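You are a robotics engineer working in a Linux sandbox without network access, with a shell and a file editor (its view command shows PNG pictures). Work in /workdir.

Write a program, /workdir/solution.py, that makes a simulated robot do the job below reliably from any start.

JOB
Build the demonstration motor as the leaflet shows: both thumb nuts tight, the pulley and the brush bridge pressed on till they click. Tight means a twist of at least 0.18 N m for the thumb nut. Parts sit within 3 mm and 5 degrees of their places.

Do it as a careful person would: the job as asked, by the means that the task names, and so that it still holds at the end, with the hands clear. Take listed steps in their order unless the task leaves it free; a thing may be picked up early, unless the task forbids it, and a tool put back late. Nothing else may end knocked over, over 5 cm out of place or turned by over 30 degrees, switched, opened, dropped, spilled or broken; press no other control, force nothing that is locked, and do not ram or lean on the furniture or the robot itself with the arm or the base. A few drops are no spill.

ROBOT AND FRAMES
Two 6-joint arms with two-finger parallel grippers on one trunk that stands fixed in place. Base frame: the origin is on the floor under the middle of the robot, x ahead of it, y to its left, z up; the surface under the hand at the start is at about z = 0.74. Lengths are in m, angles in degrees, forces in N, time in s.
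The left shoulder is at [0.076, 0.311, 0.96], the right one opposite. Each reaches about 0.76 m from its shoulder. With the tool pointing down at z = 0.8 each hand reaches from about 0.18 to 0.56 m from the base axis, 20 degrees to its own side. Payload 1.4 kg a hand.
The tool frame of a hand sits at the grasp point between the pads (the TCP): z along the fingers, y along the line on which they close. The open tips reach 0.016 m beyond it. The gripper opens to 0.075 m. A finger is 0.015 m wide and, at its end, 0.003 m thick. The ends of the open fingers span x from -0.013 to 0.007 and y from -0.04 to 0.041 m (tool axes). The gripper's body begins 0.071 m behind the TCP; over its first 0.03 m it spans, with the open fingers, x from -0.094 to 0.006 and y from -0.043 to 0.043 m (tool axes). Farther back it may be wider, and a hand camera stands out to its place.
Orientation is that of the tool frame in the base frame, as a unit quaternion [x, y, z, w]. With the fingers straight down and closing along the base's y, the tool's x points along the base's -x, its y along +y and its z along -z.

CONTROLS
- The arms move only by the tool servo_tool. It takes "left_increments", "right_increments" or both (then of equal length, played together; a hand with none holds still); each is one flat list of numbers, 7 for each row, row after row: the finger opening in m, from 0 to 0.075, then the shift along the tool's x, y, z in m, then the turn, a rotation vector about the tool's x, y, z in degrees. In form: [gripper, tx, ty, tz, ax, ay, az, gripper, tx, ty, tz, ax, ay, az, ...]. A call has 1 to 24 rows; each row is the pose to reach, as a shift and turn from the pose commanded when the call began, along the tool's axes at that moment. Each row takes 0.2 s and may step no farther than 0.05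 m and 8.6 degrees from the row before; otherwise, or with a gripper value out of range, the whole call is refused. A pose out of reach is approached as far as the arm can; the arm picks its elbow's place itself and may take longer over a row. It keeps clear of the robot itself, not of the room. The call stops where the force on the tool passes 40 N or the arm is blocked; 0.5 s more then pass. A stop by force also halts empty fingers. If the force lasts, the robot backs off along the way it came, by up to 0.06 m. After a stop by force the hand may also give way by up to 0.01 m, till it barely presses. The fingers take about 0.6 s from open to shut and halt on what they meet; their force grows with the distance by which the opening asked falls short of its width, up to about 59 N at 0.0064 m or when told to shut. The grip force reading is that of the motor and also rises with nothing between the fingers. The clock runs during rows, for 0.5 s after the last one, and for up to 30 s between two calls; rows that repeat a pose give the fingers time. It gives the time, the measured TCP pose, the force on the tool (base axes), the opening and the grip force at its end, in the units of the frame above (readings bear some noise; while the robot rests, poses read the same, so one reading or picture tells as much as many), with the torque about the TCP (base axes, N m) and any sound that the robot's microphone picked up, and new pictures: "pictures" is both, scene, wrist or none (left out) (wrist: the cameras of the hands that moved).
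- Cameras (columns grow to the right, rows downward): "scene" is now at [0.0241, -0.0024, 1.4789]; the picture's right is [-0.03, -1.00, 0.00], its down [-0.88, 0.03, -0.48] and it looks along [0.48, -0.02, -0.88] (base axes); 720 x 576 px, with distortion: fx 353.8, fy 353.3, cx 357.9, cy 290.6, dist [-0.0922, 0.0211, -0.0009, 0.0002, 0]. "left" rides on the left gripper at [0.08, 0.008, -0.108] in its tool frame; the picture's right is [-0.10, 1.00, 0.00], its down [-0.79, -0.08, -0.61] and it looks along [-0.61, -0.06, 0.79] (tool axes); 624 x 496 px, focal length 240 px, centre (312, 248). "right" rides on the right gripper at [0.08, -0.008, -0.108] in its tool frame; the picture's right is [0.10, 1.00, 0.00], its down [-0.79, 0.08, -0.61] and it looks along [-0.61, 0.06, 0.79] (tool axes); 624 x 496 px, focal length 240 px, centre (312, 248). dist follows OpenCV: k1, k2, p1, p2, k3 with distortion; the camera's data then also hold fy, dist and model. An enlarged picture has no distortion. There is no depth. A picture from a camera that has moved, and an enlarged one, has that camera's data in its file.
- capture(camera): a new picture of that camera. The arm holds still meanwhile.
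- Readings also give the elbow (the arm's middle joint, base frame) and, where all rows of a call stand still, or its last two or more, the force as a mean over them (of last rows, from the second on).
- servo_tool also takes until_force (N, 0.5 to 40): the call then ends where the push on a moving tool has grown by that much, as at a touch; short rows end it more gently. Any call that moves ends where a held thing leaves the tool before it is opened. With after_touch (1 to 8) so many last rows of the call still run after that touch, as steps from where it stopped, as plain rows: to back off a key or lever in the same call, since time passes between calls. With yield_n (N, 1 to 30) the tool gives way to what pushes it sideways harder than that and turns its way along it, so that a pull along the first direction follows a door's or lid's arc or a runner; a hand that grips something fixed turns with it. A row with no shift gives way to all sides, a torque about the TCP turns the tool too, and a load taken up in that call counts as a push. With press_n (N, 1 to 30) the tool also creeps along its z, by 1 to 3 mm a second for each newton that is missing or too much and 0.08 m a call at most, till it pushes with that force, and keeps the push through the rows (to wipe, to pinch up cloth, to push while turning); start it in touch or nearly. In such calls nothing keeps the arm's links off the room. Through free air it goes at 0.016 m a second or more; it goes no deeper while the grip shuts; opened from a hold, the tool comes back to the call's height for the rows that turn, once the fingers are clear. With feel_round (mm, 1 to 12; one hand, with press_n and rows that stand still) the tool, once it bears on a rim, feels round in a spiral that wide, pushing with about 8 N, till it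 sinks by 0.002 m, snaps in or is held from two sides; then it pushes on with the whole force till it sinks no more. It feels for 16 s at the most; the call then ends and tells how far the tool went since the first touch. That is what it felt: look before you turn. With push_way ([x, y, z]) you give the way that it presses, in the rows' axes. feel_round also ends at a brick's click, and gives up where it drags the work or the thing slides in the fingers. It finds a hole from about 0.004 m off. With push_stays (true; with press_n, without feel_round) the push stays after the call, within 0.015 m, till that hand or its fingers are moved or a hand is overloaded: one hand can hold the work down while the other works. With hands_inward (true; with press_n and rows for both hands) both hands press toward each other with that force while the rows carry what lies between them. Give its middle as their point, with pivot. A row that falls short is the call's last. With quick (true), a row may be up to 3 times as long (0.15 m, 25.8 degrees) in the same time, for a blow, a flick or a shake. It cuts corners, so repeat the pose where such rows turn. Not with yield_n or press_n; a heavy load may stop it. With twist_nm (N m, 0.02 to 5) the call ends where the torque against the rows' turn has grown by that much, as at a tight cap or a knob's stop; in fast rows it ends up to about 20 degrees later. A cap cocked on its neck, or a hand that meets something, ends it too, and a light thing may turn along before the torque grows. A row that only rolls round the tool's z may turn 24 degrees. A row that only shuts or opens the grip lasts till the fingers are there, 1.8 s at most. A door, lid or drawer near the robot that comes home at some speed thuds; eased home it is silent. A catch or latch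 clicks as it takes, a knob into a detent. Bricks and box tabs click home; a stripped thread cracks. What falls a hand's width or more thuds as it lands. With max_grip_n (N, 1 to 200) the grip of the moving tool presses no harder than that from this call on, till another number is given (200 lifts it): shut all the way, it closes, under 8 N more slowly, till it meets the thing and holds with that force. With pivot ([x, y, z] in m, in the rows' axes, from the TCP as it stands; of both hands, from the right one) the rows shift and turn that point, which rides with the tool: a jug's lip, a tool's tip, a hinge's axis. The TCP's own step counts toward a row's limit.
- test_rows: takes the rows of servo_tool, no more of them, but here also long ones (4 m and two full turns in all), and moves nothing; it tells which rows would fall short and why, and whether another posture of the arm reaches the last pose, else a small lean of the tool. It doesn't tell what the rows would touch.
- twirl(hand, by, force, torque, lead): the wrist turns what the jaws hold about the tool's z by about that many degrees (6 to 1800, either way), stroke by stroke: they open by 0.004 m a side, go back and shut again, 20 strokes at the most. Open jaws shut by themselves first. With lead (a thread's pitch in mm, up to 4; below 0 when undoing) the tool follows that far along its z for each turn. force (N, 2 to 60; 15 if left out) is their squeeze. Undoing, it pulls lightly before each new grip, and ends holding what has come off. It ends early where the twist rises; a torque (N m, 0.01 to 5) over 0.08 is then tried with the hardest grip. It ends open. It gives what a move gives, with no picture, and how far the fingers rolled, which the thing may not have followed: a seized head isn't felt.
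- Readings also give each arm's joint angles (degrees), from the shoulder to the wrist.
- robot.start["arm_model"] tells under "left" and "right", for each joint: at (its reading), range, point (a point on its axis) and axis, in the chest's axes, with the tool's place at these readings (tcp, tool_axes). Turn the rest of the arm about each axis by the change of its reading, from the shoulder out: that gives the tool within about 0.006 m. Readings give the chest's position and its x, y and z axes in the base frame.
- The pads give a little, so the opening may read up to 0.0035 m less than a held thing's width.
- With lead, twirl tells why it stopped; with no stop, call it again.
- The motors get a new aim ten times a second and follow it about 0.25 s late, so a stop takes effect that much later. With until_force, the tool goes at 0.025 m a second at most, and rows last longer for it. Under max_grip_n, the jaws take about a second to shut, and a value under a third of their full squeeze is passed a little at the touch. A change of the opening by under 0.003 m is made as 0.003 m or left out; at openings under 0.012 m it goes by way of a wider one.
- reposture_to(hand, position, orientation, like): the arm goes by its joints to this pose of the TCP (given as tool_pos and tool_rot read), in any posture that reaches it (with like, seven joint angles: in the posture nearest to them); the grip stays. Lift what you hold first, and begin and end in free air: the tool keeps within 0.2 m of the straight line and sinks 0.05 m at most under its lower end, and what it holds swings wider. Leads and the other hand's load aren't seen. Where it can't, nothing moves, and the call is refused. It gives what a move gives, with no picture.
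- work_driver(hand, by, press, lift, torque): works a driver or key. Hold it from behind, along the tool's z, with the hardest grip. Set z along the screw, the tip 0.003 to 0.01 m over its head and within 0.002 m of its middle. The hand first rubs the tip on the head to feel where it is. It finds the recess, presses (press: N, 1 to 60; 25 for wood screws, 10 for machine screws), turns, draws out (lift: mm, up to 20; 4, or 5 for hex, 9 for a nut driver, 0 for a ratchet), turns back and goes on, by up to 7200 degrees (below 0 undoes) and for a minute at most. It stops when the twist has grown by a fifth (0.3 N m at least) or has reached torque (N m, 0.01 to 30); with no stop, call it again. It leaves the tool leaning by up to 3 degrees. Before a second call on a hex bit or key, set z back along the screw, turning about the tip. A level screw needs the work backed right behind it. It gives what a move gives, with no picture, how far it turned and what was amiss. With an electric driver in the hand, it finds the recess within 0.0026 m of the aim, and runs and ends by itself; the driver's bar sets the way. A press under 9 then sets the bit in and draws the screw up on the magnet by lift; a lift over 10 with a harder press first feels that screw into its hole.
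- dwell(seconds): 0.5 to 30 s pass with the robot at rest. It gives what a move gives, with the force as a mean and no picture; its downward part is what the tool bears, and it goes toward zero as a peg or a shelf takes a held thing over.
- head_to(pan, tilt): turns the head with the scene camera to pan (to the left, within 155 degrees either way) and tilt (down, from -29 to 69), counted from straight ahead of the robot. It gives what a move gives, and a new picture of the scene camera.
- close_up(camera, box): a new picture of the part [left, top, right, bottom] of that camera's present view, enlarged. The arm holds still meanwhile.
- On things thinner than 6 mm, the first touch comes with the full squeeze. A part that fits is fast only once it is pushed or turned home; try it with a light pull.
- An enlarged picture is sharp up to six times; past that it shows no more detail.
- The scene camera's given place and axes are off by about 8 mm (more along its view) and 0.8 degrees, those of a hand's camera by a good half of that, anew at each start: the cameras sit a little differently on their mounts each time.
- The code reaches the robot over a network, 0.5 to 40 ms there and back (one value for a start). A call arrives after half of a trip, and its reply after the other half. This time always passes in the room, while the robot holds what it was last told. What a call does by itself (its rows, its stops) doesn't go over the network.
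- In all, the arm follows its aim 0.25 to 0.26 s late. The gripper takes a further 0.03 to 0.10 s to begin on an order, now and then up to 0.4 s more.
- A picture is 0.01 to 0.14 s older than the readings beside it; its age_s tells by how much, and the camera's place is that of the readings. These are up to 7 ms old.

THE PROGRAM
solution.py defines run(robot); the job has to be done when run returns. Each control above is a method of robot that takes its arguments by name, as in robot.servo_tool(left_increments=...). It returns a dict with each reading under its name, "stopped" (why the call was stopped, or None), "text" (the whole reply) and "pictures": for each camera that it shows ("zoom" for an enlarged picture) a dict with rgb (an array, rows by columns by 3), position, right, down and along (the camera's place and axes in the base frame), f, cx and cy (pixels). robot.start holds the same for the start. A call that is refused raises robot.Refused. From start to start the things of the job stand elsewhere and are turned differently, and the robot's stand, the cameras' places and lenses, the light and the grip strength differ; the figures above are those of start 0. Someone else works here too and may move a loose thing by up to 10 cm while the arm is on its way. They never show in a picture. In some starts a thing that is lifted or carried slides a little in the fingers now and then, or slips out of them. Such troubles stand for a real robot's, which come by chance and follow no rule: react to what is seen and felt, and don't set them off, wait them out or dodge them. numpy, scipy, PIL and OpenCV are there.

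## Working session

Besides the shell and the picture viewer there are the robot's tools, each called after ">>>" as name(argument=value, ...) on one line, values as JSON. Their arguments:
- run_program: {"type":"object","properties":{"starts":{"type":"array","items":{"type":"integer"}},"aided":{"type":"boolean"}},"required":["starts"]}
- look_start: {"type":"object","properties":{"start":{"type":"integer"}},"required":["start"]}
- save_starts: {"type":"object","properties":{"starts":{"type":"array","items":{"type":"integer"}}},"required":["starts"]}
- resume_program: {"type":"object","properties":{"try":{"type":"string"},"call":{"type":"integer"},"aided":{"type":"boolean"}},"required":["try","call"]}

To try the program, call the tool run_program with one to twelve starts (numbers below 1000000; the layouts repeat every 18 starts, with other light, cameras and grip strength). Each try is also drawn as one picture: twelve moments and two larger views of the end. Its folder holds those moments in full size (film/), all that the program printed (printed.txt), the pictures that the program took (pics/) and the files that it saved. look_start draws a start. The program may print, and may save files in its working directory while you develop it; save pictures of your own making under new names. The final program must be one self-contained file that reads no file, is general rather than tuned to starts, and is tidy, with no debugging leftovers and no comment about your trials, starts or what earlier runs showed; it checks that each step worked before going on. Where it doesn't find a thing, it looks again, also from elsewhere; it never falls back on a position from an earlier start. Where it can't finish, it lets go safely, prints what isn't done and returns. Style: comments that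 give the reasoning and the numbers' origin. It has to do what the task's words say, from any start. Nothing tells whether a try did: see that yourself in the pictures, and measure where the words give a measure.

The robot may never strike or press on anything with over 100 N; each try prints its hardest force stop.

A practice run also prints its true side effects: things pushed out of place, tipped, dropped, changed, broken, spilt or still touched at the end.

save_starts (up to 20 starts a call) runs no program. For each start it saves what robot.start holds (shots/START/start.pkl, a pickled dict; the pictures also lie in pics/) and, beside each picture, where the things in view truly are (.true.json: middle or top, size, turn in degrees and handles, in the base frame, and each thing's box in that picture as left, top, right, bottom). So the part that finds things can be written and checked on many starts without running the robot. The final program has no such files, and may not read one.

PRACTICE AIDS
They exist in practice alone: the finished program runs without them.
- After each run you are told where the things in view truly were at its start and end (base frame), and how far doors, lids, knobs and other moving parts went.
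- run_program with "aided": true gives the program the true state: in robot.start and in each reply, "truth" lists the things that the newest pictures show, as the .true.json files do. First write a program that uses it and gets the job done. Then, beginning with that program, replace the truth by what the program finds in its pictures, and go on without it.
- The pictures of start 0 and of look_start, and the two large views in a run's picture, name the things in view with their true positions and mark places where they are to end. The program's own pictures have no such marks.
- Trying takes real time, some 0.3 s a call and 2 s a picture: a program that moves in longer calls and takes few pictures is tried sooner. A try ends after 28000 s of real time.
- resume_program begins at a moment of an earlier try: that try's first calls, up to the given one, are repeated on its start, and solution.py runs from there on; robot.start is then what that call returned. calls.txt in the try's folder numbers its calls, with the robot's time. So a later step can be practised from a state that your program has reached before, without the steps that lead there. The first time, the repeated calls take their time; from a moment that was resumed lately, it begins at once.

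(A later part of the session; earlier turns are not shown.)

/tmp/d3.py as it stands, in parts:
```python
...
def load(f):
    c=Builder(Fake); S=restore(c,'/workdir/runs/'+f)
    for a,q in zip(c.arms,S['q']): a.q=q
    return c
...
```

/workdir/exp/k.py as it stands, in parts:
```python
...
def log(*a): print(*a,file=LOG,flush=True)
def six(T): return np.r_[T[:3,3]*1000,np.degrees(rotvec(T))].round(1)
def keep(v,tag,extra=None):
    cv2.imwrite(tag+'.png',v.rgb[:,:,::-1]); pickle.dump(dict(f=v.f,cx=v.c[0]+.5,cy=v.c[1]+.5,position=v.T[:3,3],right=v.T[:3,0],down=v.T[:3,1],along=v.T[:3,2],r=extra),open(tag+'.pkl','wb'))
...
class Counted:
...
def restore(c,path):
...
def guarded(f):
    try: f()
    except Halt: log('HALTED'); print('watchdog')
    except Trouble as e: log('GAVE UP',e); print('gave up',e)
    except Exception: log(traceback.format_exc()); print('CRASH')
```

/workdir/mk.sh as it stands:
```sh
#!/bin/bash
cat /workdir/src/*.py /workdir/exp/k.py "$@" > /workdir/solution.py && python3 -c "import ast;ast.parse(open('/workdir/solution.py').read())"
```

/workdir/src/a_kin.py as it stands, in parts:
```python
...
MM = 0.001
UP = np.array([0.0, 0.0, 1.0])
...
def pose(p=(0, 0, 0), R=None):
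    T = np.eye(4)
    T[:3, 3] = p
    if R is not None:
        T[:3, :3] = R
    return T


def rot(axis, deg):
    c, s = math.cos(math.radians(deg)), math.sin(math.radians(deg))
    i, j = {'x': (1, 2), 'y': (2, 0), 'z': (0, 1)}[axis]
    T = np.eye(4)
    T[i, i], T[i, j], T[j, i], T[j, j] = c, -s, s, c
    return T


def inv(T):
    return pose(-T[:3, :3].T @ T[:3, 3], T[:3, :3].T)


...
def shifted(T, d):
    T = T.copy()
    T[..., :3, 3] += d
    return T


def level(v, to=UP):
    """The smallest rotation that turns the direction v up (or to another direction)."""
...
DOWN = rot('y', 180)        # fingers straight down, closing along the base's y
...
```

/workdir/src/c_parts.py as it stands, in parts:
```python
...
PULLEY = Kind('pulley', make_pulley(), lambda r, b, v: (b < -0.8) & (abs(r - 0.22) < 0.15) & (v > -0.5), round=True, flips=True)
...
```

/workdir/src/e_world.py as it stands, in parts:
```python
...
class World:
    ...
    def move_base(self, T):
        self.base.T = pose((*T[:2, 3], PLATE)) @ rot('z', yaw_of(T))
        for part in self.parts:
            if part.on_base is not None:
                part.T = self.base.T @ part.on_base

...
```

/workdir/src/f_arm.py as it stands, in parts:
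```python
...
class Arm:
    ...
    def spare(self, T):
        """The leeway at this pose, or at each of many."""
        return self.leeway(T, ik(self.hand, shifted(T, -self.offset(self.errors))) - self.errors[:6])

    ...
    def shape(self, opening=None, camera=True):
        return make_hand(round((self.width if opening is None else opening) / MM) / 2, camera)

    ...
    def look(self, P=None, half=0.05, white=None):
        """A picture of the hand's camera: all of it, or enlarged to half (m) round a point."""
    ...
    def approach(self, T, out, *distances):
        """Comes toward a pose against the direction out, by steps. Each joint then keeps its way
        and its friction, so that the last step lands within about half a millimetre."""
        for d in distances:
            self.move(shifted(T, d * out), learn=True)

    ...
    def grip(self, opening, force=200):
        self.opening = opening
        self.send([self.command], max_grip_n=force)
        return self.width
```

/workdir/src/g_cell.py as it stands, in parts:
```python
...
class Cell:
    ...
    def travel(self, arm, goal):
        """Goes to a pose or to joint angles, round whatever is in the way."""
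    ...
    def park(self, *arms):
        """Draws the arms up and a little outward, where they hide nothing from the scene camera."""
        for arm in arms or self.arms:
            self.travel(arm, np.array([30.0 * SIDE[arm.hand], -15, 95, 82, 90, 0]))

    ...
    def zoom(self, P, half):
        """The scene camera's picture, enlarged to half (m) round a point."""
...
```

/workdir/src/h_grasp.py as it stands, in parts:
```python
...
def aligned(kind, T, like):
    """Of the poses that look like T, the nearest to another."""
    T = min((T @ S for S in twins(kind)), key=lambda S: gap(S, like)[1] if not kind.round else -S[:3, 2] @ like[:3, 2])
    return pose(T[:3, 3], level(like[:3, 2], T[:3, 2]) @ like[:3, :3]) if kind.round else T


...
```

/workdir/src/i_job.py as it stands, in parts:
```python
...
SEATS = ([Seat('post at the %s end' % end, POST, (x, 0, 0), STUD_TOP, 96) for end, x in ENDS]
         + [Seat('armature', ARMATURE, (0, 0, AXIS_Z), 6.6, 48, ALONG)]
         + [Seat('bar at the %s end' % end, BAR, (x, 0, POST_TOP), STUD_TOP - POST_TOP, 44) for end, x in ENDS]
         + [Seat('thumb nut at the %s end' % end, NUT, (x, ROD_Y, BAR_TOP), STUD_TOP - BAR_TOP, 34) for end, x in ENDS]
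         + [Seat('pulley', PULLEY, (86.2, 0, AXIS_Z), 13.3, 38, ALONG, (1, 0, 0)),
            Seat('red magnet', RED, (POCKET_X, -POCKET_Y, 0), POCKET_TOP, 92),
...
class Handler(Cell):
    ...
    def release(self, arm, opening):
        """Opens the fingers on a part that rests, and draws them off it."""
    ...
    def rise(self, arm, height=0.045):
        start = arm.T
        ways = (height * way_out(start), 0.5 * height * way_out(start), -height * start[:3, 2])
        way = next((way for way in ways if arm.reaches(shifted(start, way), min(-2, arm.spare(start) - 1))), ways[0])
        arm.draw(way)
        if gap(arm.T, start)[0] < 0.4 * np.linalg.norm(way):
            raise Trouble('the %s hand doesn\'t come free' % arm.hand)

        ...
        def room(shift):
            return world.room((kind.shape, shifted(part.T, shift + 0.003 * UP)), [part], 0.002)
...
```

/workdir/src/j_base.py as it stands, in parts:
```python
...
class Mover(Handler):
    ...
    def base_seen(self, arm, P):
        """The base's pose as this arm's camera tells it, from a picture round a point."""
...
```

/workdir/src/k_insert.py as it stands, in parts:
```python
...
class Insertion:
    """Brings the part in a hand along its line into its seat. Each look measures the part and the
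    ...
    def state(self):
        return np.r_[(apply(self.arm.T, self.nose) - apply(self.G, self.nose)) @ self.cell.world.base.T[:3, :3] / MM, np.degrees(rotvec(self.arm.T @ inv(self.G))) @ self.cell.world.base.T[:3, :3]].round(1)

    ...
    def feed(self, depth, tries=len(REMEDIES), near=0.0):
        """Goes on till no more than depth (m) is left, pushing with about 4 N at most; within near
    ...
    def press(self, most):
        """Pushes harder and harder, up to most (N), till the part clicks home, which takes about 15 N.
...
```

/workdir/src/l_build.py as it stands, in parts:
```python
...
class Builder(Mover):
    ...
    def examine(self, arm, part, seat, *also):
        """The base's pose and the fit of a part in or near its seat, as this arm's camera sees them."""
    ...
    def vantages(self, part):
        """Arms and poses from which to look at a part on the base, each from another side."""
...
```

```bash
cd /workdir; grep -n "PLAN pulley" runs/033_start79/log.txt; awk '/PLAN pulley 3.3/{f=1} f{print; n++} n>130{exit}' runs/033_start79/log.txt | cut -c1-200
```

```text
312:PLAN pulley 3.3 [('r', 38, 34, np.float64(0.3), np.float64(1.8))]
385:PLAN pulley 5.3 [('r', -120, 34, np.float64(0.8), np.float64(0.5)), ('r', 60, 34, np.float64(0.4), np.float64(0.8))]
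391:PLAN pulley 2.6 [('r', 60, 34, np.float64(0.4), np.float64(0.8))]
PLAN pulley 3.3 [('r', 38, 34, np.float64(0.3), np.float64(1.8))]
n087_sight pulley 0.72 0.009 [-3.6  2.2 -0. ] [-1.9 -2.2  8.3]
pick right pulley lean 38 w 32.3/34.0 [ 0.   0.1  1.1  0.   0.1 -0.1] drop 4.0 [-0.05  0.13  0.57]
n088_held pulley 0.76 118 [ 2.1 -0.1  1.4 -0.1 -3.7 -0.5]
n089_held pulley 0.76 118 [ 0.1 -0.  -0.1  0.3  0.1 -0.1]
n090_base 0.87 237 [-0.8 -0.3 -0.7  0.4  0.4 -0.2]
n091_held pulley 0.78 117 [ 0.  -0.  -0.1  0.2  0.1  0.2]
n092_base 0.88 234 [-0.8 -0.6 -0.3  0.2  0.5 -0.1]
lined [18.2  0.4 -0.4  0.2  0.  -0.2]
  feed  0 [15.3  0.3 -1.4 -0.1 -0.4 -0.6] [ 0.3 -1.5 -1.3]
  feed  1 [14.9 -1.2 -3.1 -0.3 -0.6 -0.4] [-2.4 -2.5  1. ]
  feed (0, 0) 2 [14.5 -0.9 -2.1 -0.2 -0.4 -0.2] [-1.5 -1.2 -0.2]
n093_held pulley 0.76 118 [ 0.   0.   0.   0.  -0.1 -0.3]
n094_base 0.87 232 [-0.7 -0.8 -0.2  0.2  0.4 -0.1]
  feed look 3 [14.2 -1.5 -1.9 -0.2 -0.3 -0.3] [-1.1 -1.6  0.8]
  feed (0, 0) 4 [14.1  0.1 -3.  -0.4 -0.5 -0.3] [-1.9 -2.9  1.4]
  feed (1.3, 0) 5 [14.2  0.5 -1.5 -0.2 -0.6 -0.7] [-2.6 -4.1  2. ]
  feed (-1.3, 0) 6 [14.6 -1.2 -5.6 -0.4 -1.  -0.5] [-1.3 -1.5  1.4]
  feed (0, 1.3) 7 [14.2 -1.9 -3.4 -0.2 -0.5 -0.4] [-1.5 -0.9  0.7]
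  feed (0, -1.3) 8 [14.   1.8 -2.4 -0.1 -0.4 -0.4] [-2.3 -2.6  2.1]
  feed (0, 0) 9 [14.2  0.5 -3.7 -0.1 -0.8 -0.7] [-2.3 -4.1  1.1]
  feed (2.4, 0) 10 [13.1  0.5  0.9 -0.2 -0.2 -0.4] [-3.7 -5.3  4.3]
  feed (-2.4, 0) 11 [12.8  0.4  0.2 -0.3  0.5 -0.6] [ -8.9 -10.6  13.5]
  feed (0, 2.4) 12 [12.5 -1.1  0.8 -0.2 -0.3 -0.7] [-6.9 -9.2 11.3]
  feed (0, -2.4) 13 [14.2  2.2 -3.4 -0.2 -0.8 -0.6] [-2.8 -2.9  1.1]
BACK OFF
n095_held pulley 0.76 117 [-0.   0.  -0.  -0.2 -0.3  0. ]
n096_base 0.88 236 [-0.4  0.  -0.6  0.3  0.4 -0.1]
n097_held pulley 0.77 118 [-0.   0.   0.  -0.2  0.  -0. ]
n098_base 0.88 235 [-0.8 -0.5 -0.6  0.2  0.4 -0. ]
lined [17.6  0.4 -0.2  0.1  0.1  0.1]
  feed  0 [14.1  0.7 -1.7 -0.2 -0.3 -0. ] [-1.8 -1.4 -0.9]
  feed  1 [14.6  0.4 -4.1 -0.3 -1.  -0.5] [-2.6 -3.8  2. ]
  feed (0, 0) 2 [14.2 -0.6 -3.2 -0.5 -0.7 -0.5] [-1.6 -1.9  1.8]
n099_held pulley 0.77 118 [ 0.   0.  -0.   0.1  0.1 -0.1]
n100_base 0.87 233 [-1.2 -0.5 -0.2  0.2  0.5 -0.1]
  feed look 3 [14.5 -0.1 -3.4 -0.4 -1.  -0.4] [-1.6 -1.9  1.2]
  feed (0, 0) 4 [14.6  0.2 -3.5 -0.4 -0.9 -0.5] [-1.8 -1.6 -0.1]
  feed (1.3, 0) 0 [13.  -0.3  1.2 -0.3 -0.2 -0.6] [-4.1 -4.9  4.9]
  feed  1 [12.9 -0.3  1.1 -0.5 -0.5 -0.6] [-6.6 -7.8  7.4]
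  feed (0, 0) 2 [14.6 -0.1 -3.5 -0.4 -1.2 -0.8] [-1.9 -3.   2. ]
n101_held pulley 0.77 119 [ 0.   0.  -0.  -0.3 -0.1 -0. ]
n102_base 0.88 235 [-1.1 -0.6 -0.   0.2  0.6  0. ]
  feed look 3 [14.6 -0.6 -3.5 -0.4 -0.8 -0.5] [-2.  -2.2  0.8]
  feed (0, 0) 4 [14.2 -0.2 -2.7 -0.4 -0.8 -0.5] [-1.8 -2.3  0.7]
  feed (1.3, 0) 5 [14.1 -0.7 -1.2 -0.4 -0.7 -0.6] [-2.9 -2.2  2. ]
  feed (-1.3, 0) 6 [14.5 -0.7 -5.  -0.7 -1.  -0.6] [-2.2 -3.6  2.1]
  feed (0, 1.3) 7 [14.3 -1.3 -2.3 -0.3 -0.7 -0.4] [-1.7 -1.4  0.9]
  feed (0, -1.3) 8 [14.5  1.2 -2.9 -0.4 -0.7 -0.6] [-2.7 -2.9  2.3]
  feed (0, 0) 9 [14.3  0.1 -2.8 -0.4 -0.6 -0.4] [-2.1 -2.9  0.7]
  feed (2.4, 0) 0 [10.5 -0.5  1.8 -0.3 -0.1 -0.1] [-1.3 -1.2  0.5]
  feed  0 [ 6.6 -0.3  1.4 -0.2 -0.1 -0.1] [-3.  -2.8  2.1]
CHECKPOINT press_pulley call 788 sim 1124 wall 1738 cpu 54
  feed  1 [ 6.2 -0.4  1.2 -0.5 -0.3 -0.4] [-5.6 -8.   7.4]
  feed wiggle 2 [ 6.  -0.5  1.3 -0.7 -0.8 -0.5] [-5.  -6.6  7.1]
n103_held pulley 0.75 119 [-0.   0.  -0.  -0.3 -0.4 -0.3]
n104_base 0.90 233 [-1.3 -0.5 -0.5  0.1  0.5  0.1]
  feed look 3 [ 6.5 -0.7  1.5 -0.5  0.  -0.2] [-7.8 -8.4 10.3]
  feed wiggle 4 [ 6.5 -0.3  1.6 -0.6 -0.3 -0.3] [-7.2 -8.7  9.1]
  press 4 [ 5.4 -0.3  2.2 -0.6  0.1 -0.2] [-6.6 -9.4  6.6] False
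  press 6 [ 4.8 -0.1  2.4 -0.6  0.1 -0.2] [ -8.7 -12.1   8.5] False
  press 8 [ 4.2 -0.   2.8 -0.5  0.2 -0.3] [ -9.9 -14.   10. ] False
  press 10 [ 3.7  0.2  3.  -0.4  0.2 -0.2] [-11.7 -16.4  10.1] False
  press 12 [ 3.3  0.4  3.3 -0.4  0.3 -0.3] [-13.  -17.4   9.8] False
  press 14 [ 3.1  0.3  3.2 -0.4  0.3 -0.3] [-14.3 -20.3  11.8] False
  press 16 [ 2.9  0.1  3.1 -0.4  0.3 -0.3] [-14.8 -20.6  12. ] False
  press 18 [ 2.5 -0.   2.9 -0.5  0.4 -0.3] [-15.7 -21.7  16.7] False
n105_base 0.85 249 [ 0.1  1.8  0.9 -0.2  0.1 -0.2]
  squeeze 25 0.0414 False [-0.  -0.1  0.1  0.3  0.3 -0.8]
  squeeze 45 0.0407 False [-0.2  0.4  0.4  0.4  0.4 -1.2]
TROUBLE the pulley doesn't sit in its place
base 0.88 [-0.2  0.1  0.1  0.   0.   0. ]
CHECKPOINT t829 call 829 sim 1185 wall 1977 cpu 56
PLAN pulley 5.3 [('r', -120, 34, np.float64(0.8), np.float64(0.5)), ('r', 60, 34, np.float64(0.4), np.float64(0.8))]
n106_sight pulley 0.69 0.009 [-0.7  0.4  0.4] [-3.6 -3.6  9.2]
pick right pulley lean -120 w 32.7/34.0 [ 1.7  0.1  0.6 -0.   0.1  0.1] drop 9.0 [-0.19 -0.38  0.91]
n107_held pulley 0.87 173 [-1.3 -0.1  2.   1.  -0.9 -0.6]
n108_held pulley 0.86 156 [-0.9  0.1  1.1 -2.4 11.4 -2.4]
down [-0.2 -4.5  4.6 -0.1 -0.2 -0.6] [-2.2  1.2  7.2]
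PLAN pulley 2.6 [('r', 60, 34, np.float64(0.4), np.float64(0.8))]
n109_sight pulley 0.89 0.002 [-0.6  0.4  4. ] [-1.7 -4.1  7.7]
pick right pulley lean 60 w 32.7/34.0 [ 1.2  1.1 -0.  -0.2  0.1 -0.3] drop -3.0 [0.13 0.01 0.85]
n110_held pulley 0.93 172 [-0.5 -0.1  0.3 -0.9  0.   0.7]
n111_held pulley 0.90 171 [ 0.  -0.  -0.  -1.  -0.2  0.5]
n112_base 0.19 154 [3.2 0.3 1.9 0.1 0.  0.2]
TROUBLE the base is not where it was
n113_held pulley 0.90 166 [ 0.  -0.  -0.  -0.6  0.1  0.6]
down [ 3.7 -7.2 13.6 -1.2 -1.  -0.7] [ 0.1 -2.6  5.3]
base 0.05 [ 1.3  0.7 -0.  -0.   0.   4.9]
base 0.05 [ 0.9  1.6 -0.  -0.   0.   4.4]
TROUBLE the base is not to be seen
base 0.05 [ 0.5  2.1 -0.  -0.   0.   4.1]
base 0.05 [ 0.5  2.1 -0.  -0.   0.   4.1]
TROUBLE the base is not to be seen
base 0.05 [ 0.1  2.7 -0.  -0.   0.   3.7]
base 0.05 [ 0.1  2.7 -0.  -0.   0.   3.7]
TROUBLE the base is not to be seen
base 0.05 [ 0.7  2.  -0.  -0.   0.   4.2]
base 0.05 [ 1.2  1.2 -0.  -0.   0.   4.8]
TROUBLE the base is not to be seen
base 0.05 [ 1.4  0.6 -0.  -0.   0.   5.1]
base 0.05 [ 1.3  1.  -0.  -0.   0.   4.8]
TROUBLE the base is not to be seen
GAVE UP the base is not to be seen
```

```bash
cd /workdir; cat /tmp/pu.py; for r in runs/033_start*; do echo "== $r: $(grep -E 'PLAN pulley' $r/log.txt | tail -1 | cut -c1-100)"; awk '/PLAN pulley/{f=1;n=0} /PLAN red/{f=0} f&&/feed/{n++} f&&/ press /{p=$0} END{print n, p}' $r/log.txt | cut -c1-150; done
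```

```text
import re,glob
for f in sorted(glob.glob('runs/0[23]*_start*/log.txt')):
    if f<'runs/025': continue
    L=open(f).read().split('\n'); 
    for i,l in enumerate(L):
        if 'CHECKPOINT press_pulley' in l:
            j=max(k for k in range(i) if L[k].startswith('pick') and 'pulley' in L[k])
            held=[re.sub(r'.*pulley (\S+) (\d+).*',r'\1/\2',x) for x in L[j:i] if 'held pulley' in x]
            nf=sum('feed' in x for x in L[j:i])
            k=i+1
            while L[k].startswith(('  ','n',' SAYS')) and not 'seated' in L[k] and 'squeeze' not in L[k]: k+=1
            pr=[x for x in L[i:k] if x.startswith('  press')]
            last=[x for x in L[j:i] if 'feed' in x][-1]
            print(f[5:-8],L[j].split()[1][0],L[j].split()[4],held[0],held[-1],'feeds',nf,re.sub(' +',' ',last[7:]),'|',re.sub(' +',' ',pr[-1][7:]) if pr else None)
== runs/033_start46: PLAN pulley 2.2 [('r', 38, 34, np.float64(0.3), np.float64(0.7))]
20   press 18 [-0.3 -0.8  1.7 -0.5  0.3 -0.3] [ -2.9 -22.3   9.6] False
== runs/033_start48: PLAN pulley 2.3 [('r', 38, 34, np.float64(0.3), np.float64(0.8))]
16   press 14 [-3.4 -0.7  2.6 -0.1  0.1 -0.2] [ -7.7 -11.2   1.1] True
== runs/033_start52: PLAN pulley 1.3 [('r', -90, 34, np.float64(0.0), np.float64(0.3))]
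6   press 16 [-9.3 -1.  -0.2 -0.7  0.3  0.3] [ 1.9 17.1  3.3] True
== runs/033_start54: PLAN pulley 4.0 [('r', -90, 34, np.float64(1.1), np.float64(1.8))]
5   press 16 [-9.5 -0.8 -0.7 -0.1 -0.   0.1] [16.9 -1.6  3.6] True
== runs/033_start55: PLAN pulley 3.1 [('r', -90, 34, np.float64(0.0), np.float64(2.0))]
47   press 16 [-10.2  -0.4   1.1   0.3   0.4   0.4] [-17.2   4.6   3.6] True
== runs/033_start56: PLAN pulley 2.4 [('r', -90, 34, np.float64(0.3), np.float64(1.1))]
4   press 16 [-10.3   2.4  -0.8   0.7  -0.2  -0.1] [17.7 -3.9  2.6] True
== runs/033_start59: PLAN pulley 3.4 [('r', -90, 34, np.float64(0.5), np.float64(1.8))]
9   press 14 [-11.   -0.3  -1.8  -0.1   0.1  -0. ] [17.8 -2.3  1.6] True
== runs/033_start60: PLAN pulley 3.9 [('r', -90, 34, np.float64(0.7), np.float64(2.2))]
4   press 14 [-9.  -0.9 -1.1 -0.2 -0.6  0. ] [12.8  1.2 -0.8] True
== runs/033_start63: PLAN pulley 2.4 [('r', 60, 34, np.float64(0.2), np.float64(0.8))]
8   press 18 [-3.8 -0.6  0.9 -0.4  0.4 -0.1] [ -2.7 -18.7   6.4] False
== runs/033_start67: PLAN pulley 1.4 [('r', -90, 34, np.float64(-0.0), np.float64(0.4))]
20   press 16 [-7.9  1.1 -0.4  0.3  0.5  0.1] [-16.    7.9   3.7] True
== runs/033_start68: PLAN pulley 2.9 [('r', -90, 34, np.float64(0.0), np.float64(1.9))]
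20   press 18 [-12.5  -1.9  -1.2  -0.4   0.2  -0.2] [17.1  0.6  6.5] False
== runs/033_start79: PLAN pulley 2.6 [('r', 60, 34, np.float64(0.4), np.float64(0.8))]
0   press 18 [ 2.5 -0.   2.9 -0.5  0.4 -0.3] [-15.7 -21.7  16.7] False
```

```bash
cd /workdir; ls runs/033_start79 | grep -v "^n[0-9]" | head -50; cat runs/033_start79/printed.txt | head -30; sed -n 786,850p runs/033_start79/calls.txt | cut -c1-220
```

```text
calls.txt
cp_0.pkl
cp_1.pkl
cp_2.pkl
cp_3.pkl
cp_4.pkl
cp_5.pkl
cp_6.pkl
cp_base.pkl
cp_cal.pkl
cp_nut_5.pkl
cp_nut_6.pkl
cp_press_pulley.pkl
cp_t172.pkl
cp_t503.pkl
cp_t829.pkl
film
film.png
log.txt
pics
printed.txt
solution.py
Trying again: the post doesn't lie in the fingers as it should
Trying again: the right arm was stopped: stopped in row 5 (right hand): the held thing left the tool; the commanded pose is now the measured one
Trying again: the pulley doesn't sit in its place
Trying again: the base is not where it was
Trying again: the base is not to be seen
Trying again: the base is not to be seen
Trying again: the base is not to be seen
Trying again: the base is not to be seen
Trying again: the base is not to be seen
Giving up: the base is not to be seen
Not done: pulley, red magnet, blue magnet, brush bridge
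786 1121.7 s servo_tool
787 1122.8 s servo_tool
788 1123.9 s servo_tool
789 1125.1 s servo_tool
790 1128.0 s servo_tool
791 1128.1 s close_up
792 1128.7 s close_up
793 1129.9 s servo_tool
794 1131.0 s servo_tool
795 1134.0 s servo_tool
796 1135.2 s servo_tool
797 1136.3 s servo_tool
798 1137.4 s servo_tool
799 1138.6 s servo_tool
800 1139.7 s servo_tool
801 1140.9 s servo_tool
802 1142.0 s servo_tool
803 1143.1 s servo_tool
804 1144.5 s servo_tool
805 1145.4 s servo_tool
806 1147.2 s servo_tool
807 1148.9 s servo_tool
808 1153.4 s servo_tool
809 1154.1 s reposture_to
810 1155.1 s servo_tool
811 1160.5 s servo_tool
812 1161.2 s servo_tool
813 1162.0 s reposture_to
814 1162.0 s close_up
815 1163.2 s servo_tool
816 1164.5 s servo_tool
817 1165.6 s servo_tool
818 1166.8 s servo_tool
819 1172.8 s servo_tool
820 1173.6 s servo_tool
821 1174.9 s servo_tool
822 1176.5 s servo_tool
823 1177.4 s servo_tool
824 1179.2 s servo_tool
825 1184.0 s servo_tool
826 1184.7 s reposture_to
827 1184.7 s close_up
828 1184.8 s close_up
829 1185.2 s close_up
830 1192.6 s servo_tool
831 1193.4 s reposture_to
832 1193.4 s close_up
833 1195.0 s servo_tool
834 1196.2 s servo_tool
835 1197.3 s servo_tool
836 1198.5 s servo_tool
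837 1199.9 s servo_tool
838 1201.5 s servo_tool
839 1203.0 s servo_tool
840 1203.0 s close_up
841 1207.7 s servo_tool
842 1208.4 s reposture_to
843 1208.5 s close_up
844 1211.3 s servo_tool
845 1214.1 s servo_tool
846 1216.6 s servo_tool
847 1217.8 s servo_tool
848 1218.9 s servo_tool
849 1220.0 s servo_tool
850 1221.2 s servo_tool
```

```bash
cd /workdir; cat exp/r45.py; cat exp/r43.py
```

```text
def run(robot):
    c=Builder(Counted(robot)); restore(c,'/workdir/runs/030_start45/cp_8.pkl')
    def go():
        for seat in SEATS[9:]:
            c.shunned=[]; c.persist(c.fit_part,seat); log('STEP DONE',seat.name)
        c.withdraw()
    guarded(go)
def run(robot):
    c=Builder(Counted(robot)); restore(c,'/workdir/runs/026_start43/cp_nut_5.pkl')
    def go():
        w=c.world
        nut=next(p for p in w.parts if p.seat is SEATS[5]); nut.fastened=True
        c.arms[0].unsure=True; c.arms[0].command=c.arms[0].q.copy()
        nut.seat,nut.fastened,nut.on_base=None,False,shifted(SEATS[5].T,0.006*UP)
        c.persist(c.mount,SEATS[5]); log('MOUNTED')
        for k in (RED,NUT,BRIDGE):
            p=next(p for p in w.parts if p.kind is k and not p.seat); b=p.middle
            try: c.nudge(p)
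            except Trouble as e: log('TROUBLE',e); c.let_go()
            log('NUDGED',k.name,p.T is not None and ((p.middle-b)*1000).round())
    guarded(go)
```

```bash
cd /workdir; cat > exp/r79.py <<'EOF'
def truth(c,tag):
    r=c.robot.capture(camera='scene')
    for t in r.get('truth',[]):
        s=str(t)
        if any(k in s for k in ('pulley','armature','base','post')): log('TRUTH',tag,s[:330])
def run(robot):
    c=Builder(Counted(robot)); late=robot.start['time_s']>1150
    S=restore(c,'/workdir/runs/033_start79/'+('cp_t829.pkl' if late else 'cp_press_pulley.pkl'))
    w=c.world; part=next(p for p in w.parts if p.kind is PULLEY); seat=SEATS[7]
    def looks(tag):
        for i,(arm,T) in enumerate(c.vantages(part)):
            c.park(*(o for o in c.arms if o is not arm)); c.travel(arm,T); c.examine(arm,part,seat)
            keep(arm.look(part.middle,0.035),'z_%s_%d'%(tag,i))
    def go():
        truth(c,'start')
        if not late:
            arm=next(a for a in c.arms if a.load)
            place=aligned(PULLEY,inv(w.base.T)@arm.T@arm.grasp,seat.T); place=pose(seat.T[:3,3],level((1,0,0),(inv(w.base.T)@arm.T@arm.grasp)[:3,2]).T@(inv(w.base.T)@arm.T@arm.grasp)[:3,:3])
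            if place[0,2]<0.9999: place=pose(seat.T[:3,3],level((inv(w.base.T)@arm.T@arm.grasp)[:3,2],(1,0,0)).T@(inv(w.base.T)@arm.T@arm.grasp)[:3,:3])
            log('place',place)
            job=Insertion(c,arm,seat,place); job.look(); log(job.state())
            job.feed(0.002,3); truth(c,'fed'); job.press(18); truth(c,'pressed')
            part.seat,part.on_base,part.fastened=seat,seat.T,arm.clicked
            c.release(arm,0.05); w.move_base(w.base.T); truth(c,'released')
        else:
            part.seat,part.on_base=seat,seat.T; w.move_base(w.base.T)
        looks('a')
        if not part.fastened:
            base=w.base.T
            places=[pose((0.0805,y,z))@rot('z',yaw)@DOWN@rot('y',tilt)@pose((0,0,-0.016)) for y,z in ((-0.013,0.046),(-0.006,0.058)) for yaw in (90,270) for tilt in range(-45,46,15)]
            options=[(min(arm.spare(base@G),arm.spare(shifted(base@G,0.04*UP))),arm,G) for arm in c.arms for G in places]
            options=[(min(spare,15)+3000*c.room(arm,base@G,0.056,far=0.004),arm,G) for spare,arm,G in options if spare>3]
            for m,arm,G in options: log('opt %.1f'%m,arm.hand,six(G@pose((0,0,0.016))),'closed room %.1f'%(w.room((arm.shape(0.041),base@G),[part],0.004)/MM))
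            _,arm,G=max(options,key=lambda o:o[0])
            c.park(*(o for o in c.arms if o is not arm)); arm.grip(0.056); c.travel(arm,shifted(base@G,0.04*UP))
            G,arm.clicked=c.base_seen(arm,part.middle)@G,False
            arm.approach(G,UP,0.025,0.015,0.007,0)
            for force in (25,200):
                if not arm.clicked:
                    arm.grip(0.0,force); log('  squeeze',force,arm.width,arm.clicked,six(inv(G)@arm.T),arm.reply['text'][-300:]); truth(c,'sq%d'%force)
                    keep(arm.look(part.middle,0.035),'z_sq%d'%force); keep(c.zoom(part.middle,0.05),'s_sq%d'%force)
            arm.grip(0.056); c.rise(arm); truth(c,'end'); looks('b')
    guarded(go)
EOF
./mk.sh exp/r79.py; grep -n "def level" -A8 src/a_kin.py; python3 - <<'EOF'
import json,glob
f=sorted(glob.glob('/workdir/shots/7/*scene*.true.json')+glob.glob('/workdir/shots/7/pics/*scene*.true.json'))
print(f)
d=json.load(open(f[0]))
for t in (d if isinstance(d,list) else d.get('things',d)): print(str(t)[:260])
EOF
```

```text
73:def level(v, to=UP):
74-    """The smallest rotation that turns the direction v up (or to another direction)."""
75-    axis = np.cross(v, to)
76-    angle = math.atan2(np.linalg.norm(axis), np.dot(v, to))
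77-    if np.linalg.norm(axis) < 1e-9:
78-        axis = np.cross(v, (0.6, 0.8, 0.0))
79-    return turn(unit(axis) * angle)
80-
81-
['/workdir/shots/7/pics/000_scene.true.json']
{'name': 'motor base', 'centre': [0.412, -0.019, 0.785], 'size': [0.25, 0.13, 0.091], 'yaw': -150.0, 'tilt': 0, 'foot_top_z': [0.74, 0.831], 'box': [297, 245, 400, 347]}
{'name': 'bearing post', 'centre': [0.532, 0.275, 0.773], 'size': [0.018, 0.052, 0.054], 'yaw': -168.0, 'tilt': 0, 'foot_top_z': [0.746, 0.8]}
{'name': 'bearing bar', 'centre': [0.416, 0.153, 0.752], 'size': [0.018, 0.052, 0.012], 'yaw': 128.0, 'tilt': 0, 'foot_top_z': [0.746, 0.758], 'box': [266, 287, 285, 307]}
{'name': 'bearing post', 'centre': [0.457, 0.25, 0.773], 'size': [0.018, 0.052, 0.054], 'yaw': 51.0, 'tilt': 0, 'foot_top_z': [0.746, 0.8], 'box': [220, 271, 247, 297]}
{'name': 'bearing bar', 'centre': [0.332, 0.114, 0.749], 'size': [0.018, 0.052, 0.012], 'yaw': -91.0, 'tilt': 90, 'foot_top_z': [0.74, 0.758], 'box': [288, 317, 295, 340]}
{'name': 'armature', 'centre': [0.36, -0.31, 0.776], 'size': [0.044, 0.044, 0.185], 'yaw': 0.0, 'tilt': 90, 'foot_top_z': [0.754, 0.798], 'box': [437, 285, 508, 306]}
{'name': 'red magnet', 'centre': [0.606, -0.38, 0.75], 'size': [0.05, 0.02, 0.07], 'yaw': 62.0, 'tilt': 90, 'foot_top_z': [0.74, 0.76], 'box': [456, 210, 480, 234]}
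{'name': 'blue magnet', 'centre': [0.443, -0.252, 0.781], 'size': [0.05, 0.02, 0.07], 'yaw': -98.0, 'tilt': 0, 'foot_top_z': [0.746, 0.816], 'box': [447, 256, 453, 268]}
{'name': 'thumb nut', 'centre': [0.482, 0.14, 0.751], 'size': [0.026, 0.026, 0.015], 'yaw': 67.0, 'tilt': 41, 'foot_top_z': [0.734, 0.767], 'box': [276, 268, 287, 279]}
{'name': 'thumb nut', 'centre': [0.568, 0.352, 0.748], 'size': [0.026, 0.026, 0.015], 'yaw': 109.0, 'tilt': 7, 'foot_top_z': [0.739, 0.758]}
{'name': 'pulley', 'centre': [0.53, -0.249, 0.753], 'size': [0.034, 0.034, 0.015], 'yaw': 66.0, 'tilt': 0, 'foot_top_z': [0.746, 0.761]}
{'name': 'brush bridge', 'centre': [0.286, -0.242, 0.753], 'size': [0.016, 0.052, 0.08], 'yaw': 180.0, 'tilt': 95, 'foot_top_z': [0.74, 0.765], 'box': [430, 317, 465, 352]}
{'name': 'bearing board', 'centre': [0.44, 0.243, 0.743], 'size': [0.2, 0.26, 0.006], 'yaw': -84.0, 'tilt': 0, 'foot_top_z': [0.74, 0.746], 'box': [199, 245, 286, 352]}
{'name': 'armature board', 'centre': [0.43, -0.31, 0.759], 'size': [0.23, 0.26, 0.039], 'yaw': -90.0, 'tilt': 0, 'foot_top_z': [0.74, 0.779], 'box': [415, 233, 518, 329]}
```

```bash
cd /workdir; python3 - <<'EOF'
s=open('exp/r79.py').read()
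a=s.index("            place=aligned"); b=s.index("            log('place'")
s=s[:a]+"            N=inv(w.base.T)@arm.T@arm.grasp; place=pose(seat.T[:3,3],level(N[:3,2],(1,0,0))@N[:3,:3])\n"+s[b:]
open('exp/r79.py','w').write(s)
EOF
./mk.sh exp/r79.py
```

```text
(no output)
```

>>> resume_program(try="033_start79", call=829, aided=true)

```text
start 79: the program ran to its end; ended at 1229 s after 39 calls; force stops 0; side effects: none; picture: runs/034_start79/film.png
truly, at the start (base frame, m): motor base middle [0.412, -0.019, 0.785], turned -150.0 degrees; bearing post middle [0.532, 0.275, 0.773], turned -167.0 degrees; bearing bar middle [0.416, 0.153, 0.752], turned 128.0 degrees; bearing post middle [0.457, 0.251, 0.773], turned 51.0 degrees; bearing bar middle [0.332, 0.115, 0.749], turned -91.0 degrees; armature middle [0.36, -0.309, 0.776], turned 0.0 degrees; red magnet middle [0.606, -0.38, 0.75], turned 62.0 degrees; blue magnet middle [0.443, -0.252, 0.781], turned -98.0 degrees; thumb nut middle [0.482, 0.14, 0.751], turned 67.0 degrees; pulley middle [0.53, -0.249, 0.753], turned 66.0 degrees; brush bridge middle [0.286, -0.242, 0.753], turned 180.0 degrees; bearing board middle [0.439, 0.243, 0.743], turned -84.0 degrees; armature board middle [0.43, -0.31, 0.759], turned -90.0 degrees; motor leaflet middle [0.717, -0.056, 0.873], turned -95.0 degrees
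truly, at the end (base frame, m): motor base middle [0.375, -0.033, 0.785], turned -122.0 degrees; bearing post middle [0.338, -0.093, 0.785], turned -122.0 degrees; bearing bar middle [0.413, 0.026, 0.818], turned 58.0 degrees; bearing post middle [0.412, 0.026, 0.785], turned 58.0 degrees; bearing bar middle [0.338, -0.093, 0.818], turned 59.0 degrees; armature middle [0.372, -0.039, 0.808], turned -32.0 degrees; red magnet middle [0.606, -0.38, 0.75], turned 62.0 degrees; blue magnet middle [0.443, -0.252, 0.781], turned -98.0 degrees; thumb nut middle [0.352, -0.101, 0.831], turned -103.0 degrees; thumb nut middle [0.426, 0.018, 0.831], turned -101.0 degrees; pulley middle [0.326, -0.112, 0.808], turned 148.0 degrees; brush bridge middle [0.286, -0.242, 0.753], turned 180.0 degrees; armature board middle [0.43, -0.31, 0.759], turned -90.0 degrees; motor leaflet middle [0.717, -0.056, 0.873], turned -95.0 degrees; bearing board middle [0.438, 0.243, 0.743], turned -84.0 degrees
```

```bash
cd /workdir; cut -c1-330 runs/034_start79/log.txt | grep -v "^opt"; grep "^opt" runs/034_start79/log.txt | sort -k2 -n -r | head -12
```

```text
TRUTH start {'name': 'motor base', 'centre': [0.375, -0.033, 0.785], 'size': [0.25, 0.13, 0.091], 'yaw': -122.0, 'tilt': 0, 'foot_top_z': [0.74, 0.831]}
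TRUTH start {'name': 'bearing post', 'centre': [0.338, -0.093, 0.785], 'size': [0.018, 0.052, 0.054], 'yaw': -122.0, 'tilt': 0, 'foot_top_z': [0.758, 0.812]}
TRUTH start {'name': 'bearing post', 'centre': [0.412, 0.026, 0.785], 'size': [0.018, 0.052, 0.054], 'yaw': 58.0, 'tilt': 0, 'foot_top_z': [0.758, 0.812]}
TRUTH start {'name': 'armature', 'centre': [0.372, -0.039, 0.808], 'size': [0.044, 0.044, 0.185], 'yaw': -32.0, 'tilt': 90, 'foot_top_z': [0.785, 0.83]}
TRUTH start {'name': 'pulley', 'centre': [0.324, -0.115, 0.808], 'size': [0.034, 0.034, 0.015], 'yaw': 148.0, 'tilt': 90, 'foot_top_z': [0.787, 0.828]}
TRUTH start {'name': 'armature board', 'centre': [0.43, -0.31, 0.759], 'size': [0.23, 0.26, 0.039], 'yaw': -90.0, 'tilt': 0, 'foot_top_z': [0.74, 0.779]}
n001_base 0.90 319 [-0.9 -0.9 -0.5 -0.1  0.6  0.2]
n002_seated pulley 0.91 193 [ 2.9 -0.7  0.7] [-1.5  0.2 -0.1]
n003_base 0.89 377 [ 0.3 -0.7 -0.7 -0.1  0.1  0.1]
n004_seated pulley 0.91 207 [ 2.8 -0.9  0.1] [-1.3  0.2 -0. ]
n005_base 0.87 261 [-0.2  2.   1.2 -0.  -0.  -0.3]
  SAYS 23 servo_tool ['heard: snap']
  squeeze 25 0.0376 True [ 2.3 -0.6  0.2  0.   0.3  0. ] _joint angles: [-30.3, -15.2, 0.0, 94.7, 82.0, 89.7, 0.0]
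right_elbow: [0.018, -0.2752, 1.2149]
left joints allow a turn about the tool's z of: [140.0, -90.0]
chest position: [0.0, -0.0001, 0.96]
chest axes: [[1.0, 0.0, 0.0], [0.0, 1.0, 0.0], [0.0, 0.0, 1.0]]
head pan, tilt: [-0.1, 60.1]
heard: snap
TRUTH sq25 {'name': 'motor base', 'centre': [0.375, -0.033, 0.785], 'size': [0.25, 0.13, 0.091], 'yaw': -122.0, 'tilt': 0, 'foot_top_z': [0.74, 0.831]}
TRUTH sq25 {'name': 'bearing post', 'centre': [0.338, -0.093, 0.785], 'size': [0.018, 0.052, 0.054], 'yaw': -122.0, 'tilt': 0, 'foot_top_z': [0.758, 0.812]}
TRUTH sq25 {'name': 'bearing post', 'centre': [0.412, 0.026, 0.785], 'size': [0.018, 0.052, 0.054], 'yaw': 58.0, 'tilt': 0, 'foot_top_z': [0.758, 0.812]}
TRUTH sq25 {'name': 'armature', 'centre': [0.372, -0.039, 0.808], 'size': [0.044, 0.044, 0.185], 'yaw': -32.0, 'tilt': 90, 'foot_top_z': [0.785, 0.831]}
TRUTH sq25 {'name': 'pulley', 'centre': [0.326, -0.112, 0.808], 'size': [0.034, 0.034, 0.015], 'yaw': 153.0, 'tilt': 89, 'foot_top_z': [0.788, 0.828]}
TRUTH sq25 {'name': 'armature board', 'centre': [0.43, -0.31, 0.759], 'size': [0.23, 0.26, 0.039], 'yaw': -90.0, 'tilt': 0, 'foot_top_z': [0.74, 0.779]}
TRUTH end {'name': 'motor base', 'centre': [0.375, -0.033, 0.785], 'size': [0.25, 0.13, 0.091], 'yaw': -122.0, 'tilt': 0, 'foot_top_z': [0.74, 0.831]}
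TRUTH end {'name': 'bearing post', 'centre': [0.338, -0.093, 0.785], 'size': [0.018, 0.052, 0.054], 'yaw': -122.0, 'tilt': 0, 'foot_top_z': [0.758, 0.812]}
TRUTH end {'name': 'bearing post', 'centre': [0.412, 0.026, 0.785], 'size': [0.018, 0.052, 0.054], 'yaw': 58.0, 'tilt': 0, 'foot_top_z': [0.758, 0.812]}
TRUTH end {'name': 'armature', 'centre': [0.372, -0.039, 0.808], 'size': [0.044, 0.044, 0.185], 'yaw': -32.0, 'tilt': 90, 'foot_top_z': [0.785, 0.831]}
TRUTH end {'name': 'pulley', 'centre': [0.326, -0.112, 0.808], 'size': [0.034, 0.034, 0.015], 'yaw': 148.0, 'tilt': 90, 'foot_top_z': [0.788, 0.828]}
TRUTH end {'name': 'armature board', 'centre': [0.43, -0.31, 0.759], 'size': [0.23, 0.26, 0.039], 'yaw': -90.0, 'tilt': 0, 'foot_top_z': [0.74, 0.779]}
n006_base 0.88 387 [-0.2  2.   1.8 -0.3  0.  -0.2]
n007_seated pulley 0.88 203 [-0.8 -0.9  0.7] [-1.2  0.  -0.3]
n008_base 0.85 270 [-0.5  2.2  1.4 -0.4 -0.3  0.1]
n009_seated pulley 0.85 206 [-0.9 -1.2  0.9] [ 0.3  0.2 -0.3]
opt 25.6 right [  80.5   -6.    58.  -119.3 -119.3  -15.7] closed room 1.0
opt 25.6 right [  80.5   -6.    58.  -119.3  119.3   15.7] closed room 0.5
opt 25.6 left [  80.5   -6.    58.  -119.3  119.3   15.7] closed room 0.5
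opt 21.4 right [  80.5   -6.    58.  -127.3  127.3    0. ] closed room -1.8
opt 21.2 right [ 80.5  -6.   58.  127.3 127.3  -0. ] closed room 1.0
opt 18.4 right [  80.5   -6.    58.   119.3 -119.3   15.7] closed room -3.0
opt 18.1 right [  80.5   -6.    58.  -110.4 -110.4  -29.6] closed room 1.0
opt 16.0 right [ 80.5 -13.   46.  127.3 127.3  -0. ] closed room 0.3
opt 15.5 right [  80.5   -6.    58.   110.4 -110.4   29.6] closed room -3.0
opt 14.3 right [  80.5  -13.    46.  -119.3  119.3   15.7] closed room 0.7
opt 14.3 left [  80.5  -13.    46.  -119.3  119.3   15.7] closed room 0.7
opt 13.7 right [  80.5  -13.    46.  -119.3 -119.3  -15.7] closed room 0.7
```

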